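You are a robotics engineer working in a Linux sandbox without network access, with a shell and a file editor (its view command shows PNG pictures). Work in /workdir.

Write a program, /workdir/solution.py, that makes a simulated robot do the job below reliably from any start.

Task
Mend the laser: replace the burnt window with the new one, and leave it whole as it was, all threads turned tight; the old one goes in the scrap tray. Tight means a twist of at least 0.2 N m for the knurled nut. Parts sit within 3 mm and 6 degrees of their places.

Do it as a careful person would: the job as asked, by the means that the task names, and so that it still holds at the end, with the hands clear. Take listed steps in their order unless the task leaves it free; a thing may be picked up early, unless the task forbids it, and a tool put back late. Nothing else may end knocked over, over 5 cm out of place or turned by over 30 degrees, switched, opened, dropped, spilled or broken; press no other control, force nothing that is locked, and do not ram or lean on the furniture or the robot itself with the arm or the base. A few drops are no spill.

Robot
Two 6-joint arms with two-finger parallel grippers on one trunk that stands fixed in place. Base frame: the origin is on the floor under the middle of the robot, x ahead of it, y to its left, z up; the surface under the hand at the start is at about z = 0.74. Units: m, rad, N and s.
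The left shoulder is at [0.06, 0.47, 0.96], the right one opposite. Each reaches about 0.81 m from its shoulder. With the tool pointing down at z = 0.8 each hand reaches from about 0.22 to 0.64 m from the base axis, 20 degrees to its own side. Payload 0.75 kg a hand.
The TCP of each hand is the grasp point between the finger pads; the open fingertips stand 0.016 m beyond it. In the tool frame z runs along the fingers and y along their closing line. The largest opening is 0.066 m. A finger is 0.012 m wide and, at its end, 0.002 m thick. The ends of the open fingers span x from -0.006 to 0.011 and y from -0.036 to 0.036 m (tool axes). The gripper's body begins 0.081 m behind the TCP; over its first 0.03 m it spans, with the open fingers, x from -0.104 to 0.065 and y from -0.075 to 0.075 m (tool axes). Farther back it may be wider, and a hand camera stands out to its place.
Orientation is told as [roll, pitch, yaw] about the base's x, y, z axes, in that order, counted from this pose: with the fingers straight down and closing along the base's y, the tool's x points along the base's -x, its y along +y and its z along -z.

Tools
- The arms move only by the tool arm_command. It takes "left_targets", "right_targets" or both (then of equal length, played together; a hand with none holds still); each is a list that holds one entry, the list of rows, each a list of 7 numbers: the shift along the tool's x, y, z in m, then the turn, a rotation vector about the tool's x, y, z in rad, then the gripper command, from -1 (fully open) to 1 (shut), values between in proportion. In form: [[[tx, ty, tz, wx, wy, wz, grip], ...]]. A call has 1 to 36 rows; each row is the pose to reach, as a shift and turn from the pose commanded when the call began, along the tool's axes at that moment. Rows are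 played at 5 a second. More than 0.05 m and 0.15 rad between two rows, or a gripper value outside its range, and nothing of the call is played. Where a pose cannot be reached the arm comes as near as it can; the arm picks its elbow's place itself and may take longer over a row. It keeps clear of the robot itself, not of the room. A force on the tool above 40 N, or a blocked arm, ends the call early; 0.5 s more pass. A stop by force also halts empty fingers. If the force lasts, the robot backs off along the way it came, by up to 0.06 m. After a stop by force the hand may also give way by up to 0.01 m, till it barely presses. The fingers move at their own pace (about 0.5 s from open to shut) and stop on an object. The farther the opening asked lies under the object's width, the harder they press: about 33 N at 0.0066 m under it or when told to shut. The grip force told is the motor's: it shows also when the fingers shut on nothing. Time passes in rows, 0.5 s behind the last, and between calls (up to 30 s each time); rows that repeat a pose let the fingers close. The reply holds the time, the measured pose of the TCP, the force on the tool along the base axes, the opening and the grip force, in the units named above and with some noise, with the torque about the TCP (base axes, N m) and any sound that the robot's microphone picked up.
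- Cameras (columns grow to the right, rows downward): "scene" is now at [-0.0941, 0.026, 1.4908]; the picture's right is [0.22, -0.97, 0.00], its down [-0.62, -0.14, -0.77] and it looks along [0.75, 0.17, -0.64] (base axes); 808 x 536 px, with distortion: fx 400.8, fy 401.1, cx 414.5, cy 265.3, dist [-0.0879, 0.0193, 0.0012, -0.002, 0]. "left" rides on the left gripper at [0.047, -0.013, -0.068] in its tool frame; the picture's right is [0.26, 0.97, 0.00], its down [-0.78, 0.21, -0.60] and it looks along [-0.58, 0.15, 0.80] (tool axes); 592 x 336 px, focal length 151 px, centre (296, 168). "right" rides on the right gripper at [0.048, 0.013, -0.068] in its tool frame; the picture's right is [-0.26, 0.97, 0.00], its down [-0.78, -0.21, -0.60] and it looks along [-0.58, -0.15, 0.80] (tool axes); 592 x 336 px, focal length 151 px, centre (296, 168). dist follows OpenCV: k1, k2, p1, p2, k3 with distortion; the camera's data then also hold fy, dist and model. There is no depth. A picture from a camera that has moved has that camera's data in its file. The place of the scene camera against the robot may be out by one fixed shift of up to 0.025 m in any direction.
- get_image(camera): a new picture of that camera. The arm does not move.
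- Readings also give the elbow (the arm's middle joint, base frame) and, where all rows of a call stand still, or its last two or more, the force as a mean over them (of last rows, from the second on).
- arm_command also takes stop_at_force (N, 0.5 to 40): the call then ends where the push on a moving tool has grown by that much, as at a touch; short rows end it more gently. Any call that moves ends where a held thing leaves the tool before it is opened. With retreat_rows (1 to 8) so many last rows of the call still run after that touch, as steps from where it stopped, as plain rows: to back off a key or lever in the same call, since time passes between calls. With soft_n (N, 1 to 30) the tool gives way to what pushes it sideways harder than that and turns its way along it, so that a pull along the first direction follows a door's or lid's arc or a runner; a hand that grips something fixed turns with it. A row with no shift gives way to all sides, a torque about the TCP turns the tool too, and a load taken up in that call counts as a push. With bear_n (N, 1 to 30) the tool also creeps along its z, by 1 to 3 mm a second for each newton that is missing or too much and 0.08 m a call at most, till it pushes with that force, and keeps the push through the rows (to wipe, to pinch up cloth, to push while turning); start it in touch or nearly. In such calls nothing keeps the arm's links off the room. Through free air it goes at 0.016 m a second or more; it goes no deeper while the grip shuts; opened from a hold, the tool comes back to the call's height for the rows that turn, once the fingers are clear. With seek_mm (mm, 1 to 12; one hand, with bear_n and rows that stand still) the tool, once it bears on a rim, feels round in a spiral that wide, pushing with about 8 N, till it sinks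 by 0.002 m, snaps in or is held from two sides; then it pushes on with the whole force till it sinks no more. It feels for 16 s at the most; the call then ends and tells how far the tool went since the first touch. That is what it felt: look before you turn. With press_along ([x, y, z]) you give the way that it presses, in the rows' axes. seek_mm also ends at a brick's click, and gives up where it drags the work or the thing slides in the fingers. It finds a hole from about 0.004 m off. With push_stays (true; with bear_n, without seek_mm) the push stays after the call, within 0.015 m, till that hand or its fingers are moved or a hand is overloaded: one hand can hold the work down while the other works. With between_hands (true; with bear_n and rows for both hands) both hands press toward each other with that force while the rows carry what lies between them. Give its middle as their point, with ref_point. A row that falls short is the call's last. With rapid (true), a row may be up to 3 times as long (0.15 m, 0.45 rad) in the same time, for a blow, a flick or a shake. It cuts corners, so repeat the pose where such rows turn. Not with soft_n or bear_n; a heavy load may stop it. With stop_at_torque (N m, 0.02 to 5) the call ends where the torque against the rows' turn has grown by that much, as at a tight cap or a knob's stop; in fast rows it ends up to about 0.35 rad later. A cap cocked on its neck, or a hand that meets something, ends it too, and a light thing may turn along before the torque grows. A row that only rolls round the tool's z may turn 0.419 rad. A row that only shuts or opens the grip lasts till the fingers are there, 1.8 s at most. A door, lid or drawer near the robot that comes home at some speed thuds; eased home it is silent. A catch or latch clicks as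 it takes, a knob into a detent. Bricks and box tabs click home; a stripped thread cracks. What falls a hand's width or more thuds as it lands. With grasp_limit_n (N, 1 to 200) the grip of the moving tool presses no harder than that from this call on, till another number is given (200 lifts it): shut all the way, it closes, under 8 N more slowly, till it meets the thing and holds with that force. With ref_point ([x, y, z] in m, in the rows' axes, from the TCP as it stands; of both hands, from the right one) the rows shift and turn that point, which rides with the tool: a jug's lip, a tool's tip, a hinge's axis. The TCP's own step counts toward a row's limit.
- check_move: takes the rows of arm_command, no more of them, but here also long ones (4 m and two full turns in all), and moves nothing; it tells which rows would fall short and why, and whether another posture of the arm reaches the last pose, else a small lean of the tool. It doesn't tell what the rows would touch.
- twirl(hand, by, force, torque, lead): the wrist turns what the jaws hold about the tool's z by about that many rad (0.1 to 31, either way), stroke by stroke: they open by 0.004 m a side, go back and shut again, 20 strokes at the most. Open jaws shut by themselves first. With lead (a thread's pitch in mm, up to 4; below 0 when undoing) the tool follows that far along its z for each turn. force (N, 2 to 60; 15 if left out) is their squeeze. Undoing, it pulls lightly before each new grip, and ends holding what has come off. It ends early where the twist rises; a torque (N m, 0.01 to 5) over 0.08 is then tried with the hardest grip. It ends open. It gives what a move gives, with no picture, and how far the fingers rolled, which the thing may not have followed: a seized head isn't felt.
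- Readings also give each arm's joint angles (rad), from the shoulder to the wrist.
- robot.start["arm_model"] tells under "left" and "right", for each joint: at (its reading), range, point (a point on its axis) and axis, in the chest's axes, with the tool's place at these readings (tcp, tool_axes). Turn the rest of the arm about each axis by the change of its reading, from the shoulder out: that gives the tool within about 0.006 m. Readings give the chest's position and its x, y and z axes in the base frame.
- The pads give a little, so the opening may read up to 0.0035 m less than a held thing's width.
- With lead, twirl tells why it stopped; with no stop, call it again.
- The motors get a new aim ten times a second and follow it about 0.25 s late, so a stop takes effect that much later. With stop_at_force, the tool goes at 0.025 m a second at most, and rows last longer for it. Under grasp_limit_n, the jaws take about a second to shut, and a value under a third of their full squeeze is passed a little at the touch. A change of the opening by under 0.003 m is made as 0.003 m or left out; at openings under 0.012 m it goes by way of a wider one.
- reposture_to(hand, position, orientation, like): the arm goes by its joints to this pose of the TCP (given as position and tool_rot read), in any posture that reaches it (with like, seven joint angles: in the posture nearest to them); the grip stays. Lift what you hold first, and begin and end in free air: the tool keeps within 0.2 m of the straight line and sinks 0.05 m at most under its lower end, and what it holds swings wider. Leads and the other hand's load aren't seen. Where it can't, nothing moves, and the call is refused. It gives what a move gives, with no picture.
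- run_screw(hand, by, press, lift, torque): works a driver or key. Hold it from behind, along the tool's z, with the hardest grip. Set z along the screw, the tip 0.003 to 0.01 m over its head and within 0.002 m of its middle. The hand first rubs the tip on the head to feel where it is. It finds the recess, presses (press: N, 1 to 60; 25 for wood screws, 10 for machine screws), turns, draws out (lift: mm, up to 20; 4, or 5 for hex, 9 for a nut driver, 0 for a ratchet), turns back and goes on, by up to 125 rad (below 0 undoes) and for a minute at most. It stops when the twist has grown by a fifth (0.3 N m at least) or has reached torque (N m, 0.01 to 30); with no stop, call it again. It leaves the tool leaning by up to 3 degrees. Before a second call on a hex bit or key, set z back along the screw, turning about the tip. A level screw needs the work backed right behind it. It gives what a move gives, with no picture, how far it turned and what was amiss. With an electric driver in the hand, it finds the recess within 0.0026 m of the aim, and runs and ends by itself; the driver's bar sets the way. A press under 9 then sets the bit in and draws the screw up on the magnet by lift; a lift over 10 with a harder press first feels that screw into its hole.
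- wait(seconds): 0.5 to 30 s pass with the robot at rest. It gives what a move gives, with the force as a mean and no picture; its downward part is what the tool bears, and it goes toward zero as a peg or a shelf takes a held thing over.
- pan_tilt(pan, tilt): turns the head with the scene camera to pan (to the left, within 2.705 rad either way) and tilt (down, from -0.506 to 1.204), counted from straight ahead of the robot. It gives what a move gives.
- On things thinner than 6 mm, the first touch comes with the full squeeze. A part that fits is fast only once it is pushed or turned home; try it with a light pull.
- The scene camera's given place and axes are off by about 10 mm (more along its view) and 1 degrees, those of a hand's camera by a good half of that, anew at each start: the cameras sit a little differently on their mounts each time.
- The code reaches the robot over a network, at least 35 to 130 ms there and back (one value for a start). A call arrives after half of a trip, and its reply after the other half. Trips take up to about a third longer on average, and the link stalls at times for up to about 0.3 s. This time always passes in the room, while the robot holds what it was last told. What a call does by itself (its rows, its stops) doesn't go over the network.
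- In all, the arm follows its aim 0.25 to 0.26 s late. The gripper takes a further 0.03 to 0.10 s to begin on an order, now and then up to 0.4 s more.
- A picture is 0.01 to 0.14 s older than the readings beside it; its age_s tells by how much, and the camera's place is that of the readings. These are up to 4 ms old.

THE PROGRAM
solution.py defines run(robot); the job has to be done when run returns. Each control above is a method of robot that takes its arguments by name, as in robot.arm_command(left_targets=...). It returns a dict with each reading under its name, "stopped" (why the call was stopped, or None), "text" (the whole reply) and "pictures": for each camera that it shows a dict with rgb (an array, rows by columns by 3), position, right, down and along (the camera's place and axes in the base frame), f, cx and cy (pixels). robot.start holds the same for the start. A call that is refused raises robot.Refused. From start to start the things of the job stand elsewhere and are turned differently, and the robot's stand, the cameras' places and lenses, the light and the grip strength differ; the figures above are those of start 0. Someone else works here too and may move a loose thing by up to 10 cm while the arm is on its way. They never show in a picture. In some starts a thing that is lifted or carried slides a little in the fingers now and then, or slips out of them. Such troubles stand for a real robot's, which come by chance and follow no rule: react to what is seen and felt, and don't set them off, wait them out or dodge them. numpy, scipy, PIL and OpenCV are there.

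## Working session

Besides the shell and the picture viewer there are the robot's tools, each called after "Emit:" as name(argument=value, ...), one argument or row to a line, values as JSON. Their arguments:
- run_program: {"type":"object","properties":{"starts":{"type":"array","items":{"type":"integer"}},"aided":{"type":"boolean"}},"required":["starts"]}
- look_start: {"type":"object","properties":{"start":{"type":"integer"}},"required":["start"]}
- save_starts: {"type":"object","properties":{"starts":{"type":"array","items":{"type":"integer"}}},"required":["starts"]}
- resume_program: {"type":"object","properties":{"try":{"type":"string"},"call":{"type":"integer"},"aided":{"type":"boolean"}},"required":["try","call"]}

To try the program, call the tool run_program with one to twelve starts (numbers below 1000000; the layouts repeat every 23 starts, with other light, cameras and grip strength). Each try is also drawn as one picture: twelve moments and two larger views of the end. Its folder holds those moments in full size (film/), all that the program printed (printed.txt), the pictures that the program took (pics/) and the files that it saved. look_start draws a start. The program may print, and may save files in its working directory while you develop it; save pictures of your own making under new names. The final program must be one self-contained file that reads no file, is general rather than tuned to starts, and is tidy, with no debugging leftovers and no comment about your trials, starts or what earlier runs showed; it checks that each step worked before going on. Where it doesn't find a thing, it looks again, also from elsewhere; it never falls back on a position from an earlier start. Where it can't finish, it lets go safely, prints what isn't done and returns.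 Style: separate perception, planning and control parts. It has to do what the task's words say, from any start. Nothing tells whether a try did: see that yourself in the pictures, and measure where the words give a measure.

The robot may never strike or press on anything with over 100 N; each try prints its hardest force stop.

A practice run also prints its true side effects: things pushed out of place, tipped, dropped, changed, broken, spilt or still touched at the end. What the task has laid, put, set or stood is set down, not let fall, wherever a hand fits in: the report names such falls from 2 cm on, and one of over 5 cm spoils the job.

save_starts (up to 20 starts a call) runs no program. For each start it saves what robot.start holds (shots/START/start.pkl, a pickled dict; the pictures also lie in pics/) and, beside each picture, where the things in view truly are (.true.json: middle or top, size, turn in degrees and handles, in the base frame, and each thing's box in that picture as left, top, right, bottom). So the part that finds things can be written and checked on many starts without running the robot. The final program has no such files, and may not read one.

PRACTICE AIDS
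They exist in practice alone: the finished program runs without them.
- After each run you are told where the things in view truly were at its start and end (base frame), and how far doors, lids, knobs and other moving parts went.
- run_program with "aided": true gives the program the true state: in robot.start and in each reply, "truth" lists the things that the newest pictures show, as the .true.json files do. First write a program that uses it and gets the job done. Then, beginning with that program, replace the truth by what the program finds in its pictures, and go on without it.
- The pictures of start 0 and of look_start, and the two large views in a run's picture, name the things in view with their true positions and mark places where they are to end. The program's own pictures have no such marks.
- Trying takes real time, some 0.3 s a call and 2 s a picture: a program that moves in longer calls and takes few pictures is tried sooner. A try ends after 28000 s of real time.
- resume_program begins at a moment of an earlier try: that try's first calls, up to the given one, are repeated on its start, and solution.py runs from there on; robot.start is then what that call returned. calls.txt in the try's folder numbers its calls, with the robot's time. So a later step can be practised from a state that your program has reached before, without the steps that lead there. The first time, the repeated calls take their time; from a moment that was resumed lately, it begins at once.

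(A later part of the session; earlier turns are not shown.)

```bash
cd /workdir; cat dev/src/c_view.py dev/src/d_survey.py
```

```text
# ======================================================================
# Perception: fitting shapes to the edges in a picture
# ======================================================================

def camera_pose(picture):
    return pose(picture["position"], nearest_turn(np.array([picture["right"], picture["down"], picture["along"]]).T))


class View:
    """One picture, the pose of its camera and the things known to block its sight."""

    def __init__(self, picture, camera, screens=()):
        self.rgb = np.asarray(picture["rgb"])
        self.camera, self.screens = camera, list(screens)
        self.focal = np.array([picture["f"], picture.get("fy", picture["f"])], float)
        self.centre = np.array([picture["cx"], picture["cy"]]) - 0.5
        self.warp = np.array(picture.get("dist", np.zeros(5)), float)
        self.size = np.array(self.rgb.shape[1::-1])
        level = max(np.percentile(self.rgb[::4, ::4].mean(axis=2), 80), 30.0)
        light = self.rgb.astype(np.float32) / np.float32(level)
        r, _, b = cv2.split(cv2.GaussianBlur(light, (0, 0), 1.0))
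        # Edges are looked for in the three colours and in the hue, which parts steel from shadow.
        self.tone = np.dstack([cv2.GaussianBlur(np.sqrt(0.6 * light + 0.01), (0, 0), 0.6), 1.5 * (b - r) / (b + r + 0.25)])
        self._ridges = None

    def correct(self, motion):
        """Moves the camera, and the screens that ride with it."""
        self.camera = motion @ self.camera
        self.screens = [(shape, motion @ T) for shape, T in self.screens]

    def pixels(self, points):
        """Where points of the camera frame show."""
        flat = points[..., :2] / np.maximum(points[..., 2:], 1e-4)
        if self.warp.any():
            k1, k2, p1, p2, k3 = self.warp
            x, y = np.clip(flat[..., 0], -3, 3), np.clip(flat[..., 1], -3, 3)
            r2 = x * x + y * y
            swell = 1 + r2 * (k1 + r2 * (k2 + r2 * k3))
            flat = np.stack([x * swell + 2 * p1 * x * y + p2 * (r2 + 2 * x * x),
                             y * swell + p1 * (r2 + 2 * y * y) + 2 * p2 * x * y], -1)
        return flat * self.focal + self.centre

    def project(self, points):
        return self.pixels(carry(inverse(self.camera), points))

    def normals(self, points, tangents):
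        run = self.pixels(points + 1e-5 * tangents) - self.pixels(points)
        run /= np.linalg.norm(run, axis=-1, keepdims=True) + 1e-15
        return np.stack([-run[..., 1], run[..., 0]], -1)

    def shows(self, points, screens=()):
        """Which points are in the picture and behind nothing."""
        local = carry(inverse(self.camera), points)
        at = self.pixels(local)
        clear = (local[:, 2] > 0.01) & (at > 3).all(axis=1) & (at < self.size - 4).all(axis=1)
        clear[clear] = ~hidden(self.screens + list(screens), self.camera[:3, 3], points[clear])
        return clear

    def marks(self, things):
        """The edge points of (shape, pose) pairs that can be seen, with their tangents."""
        points, tangents = [], []
        for shape, T in things:
            eye = carry(inverse(T), self.camera[:3, 3])
            for edge in (edge for solid in shape for edge in solid.marks(eye)):
                points.append(carry(T, edge[0]))
                tangents.append(edge[1] @ T[:3, :3].T)
        points, tangents = np.vstack(points), np.vstack(tangents)
        clear = self.shows(points, things)
        return points[clear], tangents[clear]

    def edges_across(self, at, normals, reach, rising=False):
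        """Offsets and strengths of the edges along each normal; rising keeps dark-to-light ones."""
        steps = np.arange(-reach - 0.5, reach + 0.6, 0.5)
        along = np.c_[-normals[:, 1], normals[:, 0]]
        profile = 0
        for side in (-1, 0, 1):
            grid = (at[:, None] + steps[:, None] * normals[:, None] + side * along[:, None]).astype(np.float32)
            profile = profile + cv2.remap(self.tone, grid[..., 0], grid[..., 1], cv2.INTER_LINEAR,
                                          borderMode=cv2.BORDER_REPLICATE)
        slope = (profile[:, 2:] - profile[:, :-2]) / 3
        slope = slope[..., :3].mean(axis=2) if rising else np.linalg.norm(slope, axis=2)
        before, peak, after = slope[:, :-2], slope[:, 1:-1], slope[:, 2:]
        found = (peak > before) & (peak >= after) & (peak > 0.015)
        offset = steps[2:-2] + 0.25 * (before - after) / np.minimum(before - 2 * peak + after, -1e-9)
        return np.where(found, offset, 1e3), np.where(found, np.minimum(peak / 0.06, 1), 0)

    def ridges(self):
        """Blurred edge strength for eight directions of the normal."""
        if self._ridges is None:
            dx, dy = (cv2.Sobel(self.tone, cv2.CV_32F, *order, scale=1 / 8) for order in ((1, 0), (0, 1)))
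            xx, xy, yy = (dx * dx).sum(axis=2), (dx * dy).sum(axis=2), (dy * dy).sum(axis=2)
            strength = np.clip((np.sqrt(xx + yy) - 0.012) / 0.04, 0, 1)
            angle = np.arctan2(2 * xy, xx - yy) / 2
            self._ridges = np.array([cv2.GaussianBlur(strength * np.cos(angle - k * np.pi / 8) ** 16, (0, 0), 2.0)
                                     for k in range(8)])
        return self._ridges


class Fit:
    """Slides a rigid group of things until its edges lie on those of a view.

    The group turns about and shifts along the axes of pivot; doubt holds the
    standard deviations of those three turns and three shifts. Afterwards
    motion is the correction found, score the share of marks that met an edge
    and count the number of marks in sight.
    """

    NOISE_PX = 2.0

    def __init__(self, view, things, pivot, doubt, tries=4):
        self.view, self.things, self.pivot = view, things, pivot
        self.doubt = np.array(doubt, float)
        self.motion, self.score, self.count = np.eye(4), 0.0, 0
        self.spread = self.doubt
        trials = [self._refine(start, (2.5, 1.8, 1.2)) for start in self._starts(tries)]
        trials = [trial for trial in trials if trial]
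        best = trials and self._refine(max(trials, key=self._merit)[0], (1.2, 0.9, 0.8))
        if best:
            self.change, self.score, self.count, self.spread = best
            self.motion = self._motion(self.change)

    def _motion(self, change):
        return self.pivot @ pose(change[3:], turn(change[:3])) @ inverse(self.pivot)

    def _merit(self, trial):
        return trial[1] - 0.004 * ((trial[0] / self.doubt) ** 2).sum()

    def _marks(self, change):
        motion = self._motion(change)
        return self.view.marks([(shape, motion @ T) for shape, T in self.things])

    def _starts(self, tries):
        """The prior guess, and the best distinct ones of many guesses around it."""
        starts = [np.zeros(6)]
        points, tangents = self._marks(starts[0])
        if tries < 2 or len(points) < 12:
            return starts
        view, dice = self.view, np.random.default_rng(1)
        few = dice.permutation(len(points))[:160]
        to_camera = inverse(view.camera)
        normals = view.normals(carry(to_camera, points[few]), tangents[few] @ to_camera[:3, :3].T)
        layer = np.round(np.arctan2(normals[:, 1], normals[:, 0]) * 8 / np.pi).astype(int) % 8
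        local = carry(inverse(self.pivot), points[few])
        guesses = dice.normal(size=(400 * tries, 6)) * self.doubt * 1.2
        for narrowing in (0.35, 0.15, 0):
            moved = local @ turn(guesses[:, :3]).transpose(0, 2, 1) + guesses[:, None, 3:]
            at = view.pixels(carry(to_camera @ self.pivot, moved))
            cell = np.clip(np.round(at), 0, view.size - 1).astype(int)
            merit = view.ridges()[layer, cell[..., 1], cell[..., 0]].mean(axis=1)
            order = np.argsort(0.001 * ((guesses / self.doubt) ** 2).sum(axis=1) - merit)
            if narrowing:
                kept = guesses[order[:10 * tries]]
                spawn = np.repeat(kept, 20, axis=0)
                guesses = np.vstack([kept, spawn + dice.normal(size=spawn.shape) * self.doubt * narrowing])
        chosen = []
        for i in order[:40 * tries]:
            if len(chosen) < tries and all(np.linalg.norm(at[i] - at[j], axis=1).mean() > 2.5 for j in chosen):
                chosen.append(i)
        return starts + list(guesses[chosen])

    def _edges(self, at, normals, reach):
        return self.view.edges_across(at, normals, reach)

    def _refine(self, change, widths):
        view, to_camera = self.view, inverse(self.view.camera)
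        axes = to_camera[:3, :3] @ self.pivot[:3, :3]
        prior = np.diag(self.doubt ** -2.0)
        for width in widths:
            points, tangents = self._marks(change)
            if len(points) < 12:
                return None
            points = carry(to_camera, points)
            normals = view.normals(points, tangents @ to_camera[:3, :3].T)
            offset, strength = self._edges(view.pixels(points), normals, np.ceil(2.5 * width + 1))
            depth = points[:, 2:]
            pull = view.focal[0] / depth * np.c_[normals, -(normals * points[:, :2]).sum(axis=1)[:, None] / depth]
            lever = points - carry(to_camera @ self.pivot, change[3:])
            slopes = np.c_[np.cross(lever, pull) @ axes, pull @ axes]
            step = np.zeros(6)
            for _ in range(4):
                miss = offset - (slopes @ step)[:, None]
                vote = strength * np.exp(-0.5 * (miss / width) ** 2)
                total = vote.sum(axis=1)
                weighted = slopes.T * (total / (total + 0.2) / self.NOISE_PX ** 2)
                stiffness = weighted @ slopes + prior
                mean_miss = (vote * miss).sum(axis=1) / (total + 1e-9)
                step += np.linalg.solve(stiffness, weighted @ mean_miss - prior @ (change + step))
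            change = change + step
        return change, vote.max(axis=1).mean(), len(points), np.sqrt(np.diag(np.linalg.inv(stiffness)))


class FingerFit(Fit):
    """Fits the outline of the dark fingers, with the tool frame as the world."""

    NOISE_PX = 1.0

    def __init__(self, view, opening, doubt):
        self.outline = finger_marks(opening)
        super().__init__(view, [], view.camera, doubt, tries=6)

    def _marks(self, change):
        motion = self._motion(change)
        points, tangents = carry(motion, self.outline[0]), self.outline[1] @ motion[:3, :3].T
        clear = self.view.shows(points)
        return points[clear], tangents[clear]

    def _edges(self, at, normals, reach):
        return self.view.edges_across(at, normals, reach, rising=True)


# ======================================================================
# Perception: finding things by their colour, and the cameras on the hands
# ======================================================================

class Overview:
    """A view laid out on a level grid, its colours taken relative to the table's."""

    STEP = 3 * MM
    CORNER = np.array([0.15, -0.6])
    CELLS = np.stack(np.meshgrid(np.arange(190), np.arange(420), indexing="ij"), -1) * STEP + CORNER
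    RIM = 11 * MM

    def __init__(self, view):
        self.view = view
        self.logs = np.log(cv2.GaussianBlur(view.rgb.astype(np.float32), (0, 0), 0.6) + 8)
        self.table = np.zeros(3, np.float32)
        colours, seen = self.layer(0)
        lit = seen & (abs(self.CELLS - (0.42, 0)) < (0.2, 0.5)).all(axis=2) & (colours[..., 2] > np.log(45))
        if lit.any():
            self.table = np.median(colours[lit], axis=0)

    def sample(self, points):
        """Redness, blueness and brightness at rows of points, and which are in sight."""
        at = self.view.project(points).astype(np.float32)
        r, g, b = cv2.split(cv2.remap(self.logs, at[..., 0], at[..., 1], cv2.INTER_LINEAR))
        seen = self.view.shows(points.reshape(-1, 3)).reshape(r.shape)
        return np.dstack([r - g, b - g, (r + g + b) / 3]) - self.table, seen

    def layer(self, height):
        return self.sample(np.dstack([self.CELLS, np.full(self.CELLS.shape[:2], TABLE_Z + height)]))

    def bare_table(self):
        """Which cells show nothing but the table."""
        colours, seen = self.layer(0)
        return seen & bare(cv2.blur(colours, (3, 3)))

    def patch(self, T, half, height):
        """The colours seen on a level patch of a thing."""
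        points = grid(np.linspace(-half[0], half[0], 9), np.linspace(-half[1], half[1], 15), [height])
        colours, seen = self.sample(carry(T, points)[None])
        return colours[seen]

    def shows(self, kind, T):
        """Whether the colour of that kind shows at a pose."""
        colours = self.patch(T, np.array(kind.half) * 0.7, kind.level)
        return len(colours) > 10 and kind.colour(colours).mean() > 0.4

    def is_clear(self, T):
        """Whether a window shows the green of clear glass, not soot."""
        colours = self.patch(T, (6 * MM, 6 * MM), WINDOW.height)
        return len(colours) > 10 and glassy(colours).mean() > 0.5

    def search(self, kind, height=0.0, count=4):
        """The poses at which a patch of that kind's colour and outline stands out, the best first."""
        colours, seen = self.layer(height + kind.level)
        match, seen = (kind.colour(colours) * seen).astype(np.float32), seen.astype(np.float32)
        spill = min(kind.level, kind.height - kind.level)
        reach = int(np.hypot(*np.add(kind.half, spill + self.RIM)) / self.STEP)
        around = np.stack(np.mgrid[-reach:reach + 1, -reach:reach + 1], -1) * self.STEP
        yaws = [0.0] if kind is NUT else np.arange(-90, 90, 5) * DEG
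        merits = []
        for yaw in yaws:
            local = around @ turn(UP * yaw)[:2, :2]
            beyond = np.linalg.norm(local, axis=2) - NUT_RADIUS if kind is NUT else (abs(local) - kind.half).max(axis=2)
            inner = ramp(beyond, self.STEP / 2, -self.STEP / 2)
            rim = ramp(beyond, 0, 2 * spill) * (beyond < spill + self.RIM)
            means = []
            for mask, least in ((inner, 0.6), (rim, 0.5)):
                mask = (mask / mask.sum()).astype(np.float32)
                means.append(cv2.filter2D(match, -1, mask) / np.maximum(cv2.filter2D(seen, -1, mask), least))
            merits.append(means[0] - 1.5 * means[1])
        merit, best_yaw = np.max(merits, axis=0), np.argmax(merits, axis=0)
        found = []
        while len(found) < count and merit.max() > 0.4:
            cell = np.unravel_index(merit.argmax(), merit.shape)
            found.append(level_pose((*self.CELLS[cell], TABLE_Z + height), yaws[best_yaw[cell]]))
            merit[np.linalg.norm(self.CELLS - self.CELLS[cell], axis=2) < kind.half[1] + self.RIM] = 0
        return found


def fit_thing(view, shape, T, doubt, tries=4, least=0.55):
    """The pose of a thing that is expected at T, or None if it does not show there."""
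    fit = Fit(view, [(shape, T)], T, doubt, tries)
    return fit.motion @ T if fit.score > least and fit.count >= 20 else None


def fit_loose(view, kind, T, doubt, tries):
    """How well a loose part shows near T, and its pose; the axes of doubt are level ones."""
    fit = Fit(view, [(kind.shape, T)], level_pose(carry(T, UP * kind.level), yaw_of(T)), doubt, tries)
    return fit.score * (fit.count >= 20), fit.motion @ T


def attitudes(kind):
    """The ways in which a part may have come to rest."""
    if kind is NUT:
        on_side = [level_pose((0, 0, 0), yaw) @ resting(NUT, (np.pi / 2, 0, 0)) for yaw in np.arange(0, 360, 30) * DEG]
        return [resting(NUT, (0, 0, 0)), resting(NUT, (np.pi, 0, 0))] + on_side
    return [resting(kind, spin) for spin in ((0, 0, 0), (0, 0.35, 0), (0, -0.35, 0), (0.2, 0, 0), (-0.2, 0, 0),
                                             (0, 0.75, 0), (0, -0.75, 0), (0.55, 0, 0), (-0.55, 0, 0))]


def fit_fallen(view, part, guess):
    """The pose of a part that has come to rest anyhow near a level guess, or None."""
    overview, kind = Overview(view), part.kind
    near = [T for T in overview.search(kind, guess[2, 3] - TABLE_Z) if apart(T, guess) < 0.045]
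    guess = min(near, key=lambda T: apart(T, guess), default=guess)
    doubt = [0.03, 0.03, 0.15, 4 * MM, 4 * MM, 3 * MM] if kind is NUT else [0.09, 0.15, 0.08, 7 * MM, 7 * MM, 7 * MM]
    fits = [fit_loose(view, kind, guess @ attitude, doubt, 3 if kind is NUT else 6) for attitude in attitudes(kind)]
    score, found = max(((score * overview.shows(kind, T), T) for score, T in fits), key=lambda fit: fit[0])
    return found if score > 0.55 and (not part.clean or overview.is_clear(found)) else None


def suspects(view, part, others, heights, last):
    """Level poses at which a view shows what may be a part, and whether it plainly lies so.

    others are the things known to be elsewhere. The part is looked for at each
    of the heights; good likenesses near its last known place come first.
    """
    view.screens += swollen(others, 4 * MM)
    overview, kind, found = Overview(view), part.kind, []
    for height in heights:
        for guess in overview.search(kind, height):
            score, T = fit_loose(view, kind, guess, [0.03, 0.04, 0.08, 6 * MM, 6 * MM, 3 * MM], 6)
            plain = kind is not NUT and score > (0.4 if kind is TRAY else 0.58) and tilt_of(T) < 0.14 and not height
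            plain = plain and (kind is not WINDOW or overview.is_clear(T) == part.clean)
            guess = level_pose((*T[:2, 3], TABLE_Z), yaw_of(T)) if plain else guess
            found.append((apart(guess, last) - 0.3 * score - plain, guess, plain))
    return [suspect[1:] for suspect in sorted(found, key=lambda suspect: suspect[0])]


class Scout:
    """The scene camera, set right by the laser."""

    def __init__(self, robot):
        self.robot, self.error = robot, np.eye(4)

    def view(self):
        picture = self.robot.get_image(camera="scene")["pictures"]["scene"]
        return View(picture, self.error @ camera_pose(picture))

    def find_laser(self, things, seat):
        """The pose of the whole laser, given in its own frame with the seat of its nozzle."""
        for pan in (0.0, 0.3, -0.3):
            self.robot.pan_tilt(pan=pan, tilt=0.82)
            view = self.view()
            for guess in Overview(view).search(NOZZLE, seat[2, 3]):
                guess = guess @ inverse(seat)
                fit = Fit(view, [(shape, guess @ T) for shape, T in things], guess,
                          [0.01, 0.01, 0.06, 10 * MM, 7 * MM, 10 * MM], 6)
                if fit.score > 0.58:
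                    seen = fit.motion @ guess
                    laser = level_pose((*seen[:2, 3], TABLE_Z), yaw_of(seen))
                    self.error = laser @ inverse(seen) @ self.error
                    return laser
        raise Trouble("the laser is not in sight")


class Eye:
    """The camera on a hand. Its fingers tell how it is mounted, the laser where the hand truly is."""

    def __init__(self, robot, arm):
        self.robot, self.arm, self.mount = robot, arm, None

    def _picture(self):
        return self.robot.get_image(camera=self.arm.side)["pictures"][self.arm.side]

    def calibrate(self):
        picture = self._picture()
        view = View(picture, inverse(self.arm.reading) @ camera_pose(picture))
        fit = FingerFit(view, self.arm.opening, [0.006] * 3 + [4 * MM, 4 * MM, 10 * MM])
        if fit.score > 0.75:
            self.mount = inverse(fit.motion) @ view.camera
        return self.mount is not None

    def view(self):
        tool = self.arm.tool
        return View(self._picture(), tool @ self.mount, [(finger_shape(max(self.arm.opening, 0)), tool)])

    def sight(self, view, things, angle, distance, tries=3):
        """Corrects the arm's pose by things whose places are known; tells whether they showed."""
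        tool = self.arm.tool
        fit = Fit(view, things, pose(tool[:3, 3]), [angle] * 3 + [distance] * 3, tries)
        if fit.score < 0.55 or fit.count < 15:
            return False
        self.arm.believe(inverse(fit.motion) @ tool)
        view.correct(inverse(fit.motion))
        return True
```

```bash
cd /workdir; cat dev/src/e_chain.py dev/src/e_plan.py
```

```text
# ======================================================================
# Planning: what an arm can reach
# ======================================================================

BASE, SHOULDER, ELBOW, ROLL = 0, 1, 2, 5
HAND_LENGTH = 0.1997
FULL_OPENING = 66 * MM


def hand_pose(place, yaw, lean=(0, 0, 0)):
    return pose(place, turn(lean) @ turn(UP * yaw) @ TOOL_DOWN)


def heading(T):
    """Splits a tool's orientation into its yaw and its lean."""
    axis = np.cross(UP, -T[:3, 2])
    lean = unit(axis) * np.arctan2(np.linalg.norm(axis), -T[2, 2])
    return yaw_of(turn(-lean) @ T[:3, :3] @ TOOL_DOWN), lean


def wrist_of(T):
    return T[:3, 3] - HAND_LENGTH * T[:3, 2]


def shares(steps):
    """How much of a move of so many steps is done after each row, easing in and out."""
    speeds = np.ones(int(steps) + 1)
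    if steps > 2:
        speeds = np.r_[0.25, 0.5, 0.75, speeds[2:], 0.65, 0.3]
    return np.cumsum(speeds) / speeds.sum()


class Chain:
    """The six turning joints of one arm, as the robot describes them."""

    JOINTS = [0, 1, 3, 4, 5, 6]
    REACH = 0.603

    def __init__(self, start, side):
        model = start["arm_model"][side]
        chest = pose(start["chest position"], np.array(start["chest axes"]).T)
        self.rest = np.array(model["at"])[self.JOINTS]
        self.range = np.array(model["range"])[self.JOINTS]
        self.points = carry(chest, np.array(model["point"])[self.JOINTS])
        self.axes = np.array([unit(chest[:3, :3] @ model["axis"][j]) for j in self.JOINTS])
        self.home = chest @ pose(model["tcp"], nearest_turn(np.array(model["tool_axes"]).T))
        self.shoulder, self.sign = self.points[SHOULDER], 1 if side == "left" else -1

    def tool(self, angles):
        """The tool's pose, and how it shifts and turns with each joint."""
        T, axes, points = np.eye(4), [], []
        for axis, point, spin in zip(self.axes, self.points, turn(self.axes * (angles - self.rest)[:, None])):
            axes.append(T[:3, :3] @ axis)
            points.append(carry(T, point))
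            T = T @ pose(point - spin @ point, spin)
        T = T @ self.home
        return T, np.vstack([np.cross(axes, T[:3, 3] - np.array(points)).T, np.array(axes).T])

    def solve(self, goal, angles):
        """The joint angles for a pose, in the posture of the given ones."""
        for _ in range(40):
            T, rates = self.tool(angles)
            miss = np.concatenate(gap(T, goal))
            if abs(miss).max() < 1e-5:
                break
            step = np.linalg.solve(rates.T @ rates + 1e-6 * np.eye(6), rates.T @ miss)
            angles = angles + step / max(1, abs(step).max() / 0.25)
            angles[ELBOW] = max(angles[ELBOW], 0.3)
        return angles

    def with_shoulder(self, angles, shoulder):
        """The same place of the tool from another shoulder angle, at the cost of a slight tilt."""
        rates = self.tool(angles)[1] * np.array([1, 1, 1, 0.02, 0.02, 0.02])[:, None]
        change = shoulder - angles[SHOULDER]
        others = np.linalg.lstsq(np.delete(rates, SHOULDER, axis=1), -rates[:, SHOULDER] * change, rcond=None)[0]
        return angles + np.insert(others, SHOULDER, change)

    def arc(self, angles, shoulder, elbow):
        """Poses along a turn of shoulder and elbow, with the hand's orientation kept."""
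        start = self.tool(angles)[0]
        change = np.array([0, shoulder, elbow, 0, 0, 0])
        return [shifted(start, wrist_of(self.tool(angles + share * change)[0]) - wrist_of(start))
                for share in shares(max(abs(shoulder) / 0.035, abs(elbow) / 0.07))]

    def tuck(self, T, by):
        """Poses that swing the hand toward the shoulder about the wrist."""
        axis = unit(np.cross(UP, wrist_of(T) - self.shoulder))
        about = pose(wrist_of(T))
        return [about @ pose(axes=turn(axis * by * share)) @ inverse(about) @ T for share in shares(by / 0.1)]

    def radius(self, T):
        return np.linalg.norm((T[:3, 3] - self.shoulder)[:2])

    def stretch(self, T):
        return np.linalg.norm(wrist_of(T) - self.shoulder)

    def bearing(self, T):
        away = wrist_of(T) - self.shoulder
        return np.arctan2(-self.sign * away[1], away[0])

    def roll(self, T):
        return wrap(self.bearing(T) + self.sign * heading(T)[0])

    def within_reach(self, T, stretch=REACH):
        """Leans a pose about its TCP until the wrist can be there."""
        for _ in range(6):
            excess = self.stretch(T) - stretch
            if excess < 1e-5:
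                break
            axis = np.cross(T[:3, 2], unit(wrist_of(T) - self.shoulder))
            T = pose(T[:3, 3], turn(axis * excess / HAND_LENGTH / max(axis @ axis, 0.2)) @ T[:3, :3])
        return T

    def reaches(self, T, stretch=0.59):
        """Whether a pose leaves every joint some room."""
        if not 0.2 < self.stretch(T) < stretch or abs(self.roll(T)) > 2.85:
            return False
        angles = self.solve(T, np.array([self.bearing(T), 0.6, 1.2, 0.0, 1.3, self.roll(T)]))
        room = np.minimum(angles - self.range[:, 0], self.range[:, 1] - angles)
        return bool((room > (0.1, 0.04, 0.1, 0.1, 0.1, 0.12)).all())

    def path(self, start, goal, pace):
        """Poses along the straight way, turning as the roll joint allows."""
        (yaw0, lean0), (yaw1, lean1) = heading(start), heading(goal)
        swing = wrap(yaw1 - yaw0)
        needed = self.sign * (self.roll(goal) - self.roll(start) - self.bearing(goal) + self.bearing(start))
        swing += 2 * np.pi * np.round((needed - swing) / (2 * np.pi))
        shift = goal[:3, 3] - start[:3, 3]
        steps = max(np.linalg.norm(shift) / pace, abs(swing) / 0.125, np.linalg.norm(lean1 - lean0) / 0.1)
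        return [hand_pose(start[:3, 3] + s * shift, yaw0 + s * swing, lean0 + s * (lean1 - lean0))
                for s in shares(steps)]


# ======================================================================
# Planning: what lies where, how to grip it and where to put it
# ======================================================================

# The tool's pose as seen from the middle of the pads' hold on a nut.
FROM_PADS = pose((0, 0, -9 * MM))
NUT_PADS = NUT.tips + FINGERTIP[2] + FROM_PADS[2, 3]
# How far a hand that is at the table may lean.
STEEPEST = 0.95


def plate_grip(kind, way, lean=0.25, cant=0.0, along=0.0):
    """The tool's pose on a plate, gripped across; way +1 leans the wrist toward the plate's +y."""
    return hand_pose((0, along, kind.tips), way * np.pi / 2, (-way * lean, cant, 0)) @ pose(-FINGERTIP)


def nut_grips(P, easy):
    """Grips on the head of a nut that lies at P, with their costs; easy is the yaw that suits the arm."""
    on_side = abs(P[2, 2]) < 0.7
    yaws = np.arctan2(P[1, 2], P[0, 2]) + np.array([0, np.pi]) if on_side else easy + np.arange(-3, 3.1, 0.5)
    for yaw, lean in grid(yaws, np.arange(-10, 11) * 0.09):
        T = level_pose(carry(P, UP * NUT_PADS), yaw) @ hand_pose((0, 0, 0), 0, (0, lean, 0)) @ FROM_PADS
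        T = shifted(T, UP * max(lowest(NUT, P) + 3 * MM - carry(T, FINGER[:2])[:, 2].min(), 0))
        grip = inverse(P) @ T
        yield abs(wrap(yaw - easy)) + 20 * slant(grip), grip


def plate_grips(kind, easy):
    """Grips on a plate, with their costs; easy is the way that suits the arm."""
    alongs = (0, 0.018, -0.018, 0.034, -0.034) if kind is not NOZZLE else (0, 0.012, -0.012)
    for way, lean, cant, along in grid((1, -1), (0.25, 0.1, 0.4, 0.55, 0, -0.15, -0.3, -0.45),
                                       (0, 0.1, -0.1, 0.16, -0.16), alongs):
        cost = abs(lean - 0.25) + 5 * abs(cant) + 12 * abs(along) + 0.2 * (way != easy)
        yield cost, plate_grip(kind, way, lean, cant, along)


def slant(grip):
    """The angle between a hand and the upright axis of the part that it grips."""
    return np.arccos(np.clip(-grip[2, 2], -1, 1))


def ways_down(kind, grip):
    """The attitudes in which a hand can set a part down: upright or nearly, else a nut on its side."""
    spins = (0, 0.12, -0.12, np.pi / 2, -np.pi / 2) if kind is NUT else (0,)
    return [A for A in (resting(kind, (spin, 0, 0)) for spin in spins) if slant(A @ grip) < STEEPEST]


def settled(P):
    """The pose that a part takes when it is let go at P."""
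    return level_pose((*P[:2, 3], P[2, 3]), yaw_of(P)) if tilt_of(P) < 0.2 else P


def squared(hold):
    """A part's pose in the tool frame once the pads have centred it, with its x along their closing line."""
    x, z = np.array([0, np.copysign(1, hold[1, 0]), 0]), unit(hold[:3, 2] * (1, 0, 1))
    return pose(hold[:3, 3] * (1, 0, 1), np.c_[x, np.cross(z, x), z])


def stroke_pose(arm, place, way):
    """The tool's pose on a nut whose underside is at place, ready for a half turn; way +1 is clockwise.

    Where the arm cannot hold the hand upright, it leans about the pads.
    """
    pads = place + UP * NUT_PADS
    yaw = way * np.pi / 2 - arm.chain.sign * arm.chain.bearing(hand_pose(pads, 0))
    T = hand_pose(pads, yaw) @ FROM_PADS
    for _ in range(3):
        T = pose(pads, arm.as_true(arm.chain.within_reach(arm.as_read(T), 0.597))[:3, :3]) @ FROM_PADS
    return T


class Part:
    """A thing that can be moved: pose is where it was last seen, seat its place on the laser."""

    def __init__(self, name, kind, seat=(0, 0, 0), seated=False, clean=False):
        self.name, self.kind, self.seat, self.seated, self.clean = name, kind, pose(seat), seated, clean
        self.pose, self.half_turns = None, 0
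        self.half = np.max([hull.corners[:, :2] for hull in kind.bulk], axis=(0, 1))


class Bench:
    """What is known of the things on the table."""

    # Where the body of a gripper may be: off the robot, the walls, the leaflet and the table.
    AIRSPACE = np.array([(0.185, -0.545, TABLE_Z + 0.016), (0.66, 0.545, 2)])
    # How much wider than a part the fingers open, and how far they keep from other things.
    ROOMY, CRAMPED = (16 * MM, 8 * MM), (9 * MM, 1.5 * MM)
    PRESS_OPENING = 62 * MM

    def __init__(self):
        self.tray = Part("scrap tray", TRAY)
        self.new = Part("new window", WINDOW, (0, 0, BODY_TOP), clean=True)
        self.burnt = Part("burnt window", WINDOW, (0, 0, BODY_TOP), seated=True)
        self.block = Part("air jet block", BLOCK, (0, 0, 93 * MM), seated=True)
        self.nozzle = Part("nozzle", NOZZLE, (0, 0, 107.8 * MM), seated=True)
        self.nuts = [Part("left nut", NUT, (0, STUD_Y, 115 * MM), seated=True),
                     Part("right nut", NUT, (0, -STUD_Y, 115 * MM), seated=True)]
        self.parts = [self.tray, self.new, self.burnt, self.block, self.nozzle, *self.nuts]
        self.bare = None
        self.place_laser(np.eye(4))

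    def place_laser(self, laser):
        self.laser = laser
        for part in self.parts:
            if part.seated:
                part.pose = self.seat(part)

    def seat(self, part):
        return self.laser @ part.seat

    def seat_for(self, part, grip, arm):
        """The seat of a plate, turned end for end if the wrist would else lie on the far side."""
        return min((self.seat(part), self.seat(part) @ HALF_TURN), key=lambda P: arm.chain.stretch(P @ grip))

    @property
    def top(self):
        return TABLE_Z + (LASER_TOP if self.nozzle.seated else STUD_TOP)

    @property
    def plates(self):
        """The plates that are on the studs."""
        return [part for part in self.parts if part.seated and part.kind is not NUT]

    @property
    def stack(self):
        """The height of the uppermost face of the laser."""
        return max([BODY_TOP] + [part.seat[2, 3] + thickness(part.kind) for part in self.plates])

    def _others(self, *parts):
        return [part for part in self.parts if part.pose is not None and part not in parts]

    def laser_things(self, *without):
        return [(BODY, self.laser)] + [(p.kind.shape, p.pose) for p in self._others(*without) if p.seated]

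    def things(self, *without):
        return [(BODY, self.laser)] + [(p.kind.bulk, p.pose) for p in self._others(*without)]

    def solids(self, *without):
        return [(BODY_BULK, self.laser)] + [(p.kind.bulk, p.pose) for p in self._others(*without)]

    def in_tray(self, part):
        return part.pose is not None and all(abs(carry(inverse(self.tray.pose), part.pose[:3, 3])[:2]) < (0.04, 0.06))

    def on_table(self, part):
        return part.pose is not None and lowest(part.kind, part.pose) < TABLE_Z + 0.04

    def hand_fits(self, arm, part, T, opening, margin):
        """Whether a hand can come to T along its own axis, touching nothing but the part."""
        if not arm.reaches(T, stretch=0.588):
            return False
        palm = carry(T, PALM)
        read = carry(arm.as_read(T), PALM)
        if read[:, 0].min() < self.AIRSPACE[0, 0] or (palm[:, 1:] < self.AIRSPACE[0, 1:]).any() or (palm > self.AIRSPACE[1]).any():
            return False
        points = np.vstack([carry(T, finger_points(opening)), palm])
        return clearance(self.solids(part), np.vstack([points - back * T[:3, 2] for back in (0, 0.04, 0.08)])) > margin

    def opening(self, arm, part, P, grip, fits=(ROOMY, CRAMPED)):
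        """How far the fingers open for a grip on a part that lies at P; None where they have no room."""
        T, floor = P @ grip, min(TABLE_Z, lowest(part.kind, P))
        for slack, margin in fits:
            opening = part.kind.width + slack
            if carry(T, finger_points(opening))[:, 2].min() > floor and self.hand_fits(arm, part, T, opening, margin):
                return opening
        return None

    def grips(self, arm, part, P, suits):
        """The tool's possible poses in the frame of a part that lies at P, the easiest first."""
        sign = arm.chain.sign
        options = nut_grips(P, sign * np.pi / 2) if part.kind is NUT else plate_grips(part.kind, sign * np.sign(P[1, 1]))
        options = [grip for _, grip in sorted(options, key=lambda option: option[0]) if suits(part, grip)]
        return (grip for fit in (self.ROOMY, self.CRAMPED) for grip in options if self.opening(arm, part, P, grip, [fit]))

    def hovers(self, arm, part, P, heights):
        """Poses from which a hand's camera has a free sight of a place, the nearest first."""
        target, inward = P[:3, 3] + UP * 0.012, unit(np.cross(UP, arm.chain.shoulder - P[:3, 3]))
        leans = (np.zeros(3), 0.3 * inward, 0.6 * inward, (0, 0.35, 0), (0, 0.35, 0) + 0.3 * inward)
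        for height, swing in grid(heights, (0, -1.1, 1.1, -2.2, 2.2, 3.1)):
            for lean in leans:
                T = backed(hand_pose(target, arm.chain.sign * (np.pi / 2 + swing), lean), height)
                in_sight = not hidden(self.things(part), carry(T, LENS), target[None]).any()
                if in_sight and self.hand_fits(arm, part, T, FULL_OPENING, 0.015):
                    yield T
                    break

    def drags(self, arm, part):
        """Ways to draw a plate aside with the fingertips on its top: the tool's pose and the shift, the shortest first."""
        P, others = part.pose, self.solids(part)
        rim = carry(P, grid(np.linspace(-1, 1, 4) * part.half[0], np.linspace(-1, 1, 9) * part.half[1], [0]))
        rim[:, 2] = np.maximum(rim[:, 2], TABLE_Z) + 5 * MM
        least = min(clearance(others, rim), 3 * MM) - 1.5 * MM
        presses = [P @ hand_pose((0, 0, thickness(part.kind)), yaw, (0, lean, 0)) @ pose(-FINGERTIP)
                   for lean, yaw in grid((0, 0.3, -0.3, 0.5, -0.5), (0, np.pi))]
        presses = [T for T in presses if self.hand_fits(arm, part, T, self.PRESS_OPENING, 4 * MM)]
        for length, angle in grid((0.04, 0.07, 0.1, 0.14), yaw_of(P) + np.arange(12) * np.pi / 6) if presses else ():
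            shift = length * np.array([np.cos(angle), np.sin(angle), 0])
            swept = np.vstack([rim + share * shift for share in np.linspace(0.1, 1, 10)])
            if clearance(others, swept) > least and swept[:, 0].min() > min(rim[:, 0].min(), 0.2) - MM:
                for T in presses:
                    if all(self.hand_fits(arm, part, shifted(T, share * shift), self.PRESS_OPENING, 4 * MM) for share in (0.5, 1)):
                        yield T, shift
                        break

    @staticmethod
    def suits_laser(part, grip):
        """Whether a part that is held so can be put on the studs."""
        if part.kind is NUT:
            return slant(grip) < 0.1
        lean = (grip[:3, :3].T @ -UP)[:2]
        return -0.45 < lean[0] < -0.15 and abs(lean[1]) < 0.08 and abs(grip[1, 3]) < 0.018

    def _room(self, part, reserved):
        """For each cell of an Overview, how far the bare table reaches around it."""
        free = self.bare.copy()
        for half, T in [(BASE_HALF, self.laser)] + [(p.half, p.pose) for p in self._others(part)] + reserved:
            free &= (abs((Overview.CELLS - T[:2, 3]) @ T[:2, :2]) > half).any(axis=2)
        return cv2.distanceTransform(free.astype(np.uint8), cv2.DIST_L2, 5) * Overview.STEP

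    def spots(self, arm, part, grip, reserved, shared=False, attitude=np.eye(4)):
        """Poses on the bare table at which an arm can put a part down in an attitude, the best first.

        Shared ones lie between the arms. The others keep to the arm's own side,
        to leave the middle free.
        """
        room = self._room(part, reserved)
        places = grid(np.arange(0.27, 0.585, 0.01), np.arange(-0.45, 0.455, 0.01))
        own, other = (np.linalg.norm(places * (1, side) - arm.chain.shoulder[:2], axis=1) for side in (1, -1))
        cost = 4 * np.maximum(own - 0.5, 0) + 4 * np.maximum(0.34 - own, 0)
        cost += 4 * np.maximum(0.3 - places[:, 0], 0) + 2 * np.maximum(places[:, 0] - self.laser[0, 3] - 0.01, 0)
        if shared:
            cost += 3 * np.maximum(other - 0.5, 0)
        else:
            cost += np.maximum(0.66 - other, 0) + 0.3 * np.linalg.norm(places - self.laser[:2, 3], axis=1)
        outline = grid(np.linspace(-1, 1, 3), np.linspace(-1, 1, 7)) * part.half
        easy = arm.chain.sign * np.pi / 2 - heading(attitude @ grip)[0]
        options = []
        for swing in np.arange(-3, 5) * np.pi / 4:
            covered = places[:, None] + outline @ turn(UP * (easy + swing))[:2, :2].T
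            least = room[tuple(np.round((covered - Overview.CORNER) / Overview.STEP).astype(int).T)].min(axis=0)
            total = cost + 0.12 * abs(swing) - 6 * np.minimum(least, 0.042)
            usable = (least > 0.022) & (own < (0.53 if part.kind is NOZZLE else 0.62))
            options += [(total[i], i, easy + swing) for i in np.flatnonzero(usable)]
        options.sort()
        for _, i, yaw in options[:300] + options[300::11]:
            spot = level_pose((*places[i], TABLE_Z), yaw) @ attitude
            if self.hand_fits(arm, part, spot @ grip, part.kind.width + self.ROOMY[0], self.ROOMY[1]):
                yield spot
```

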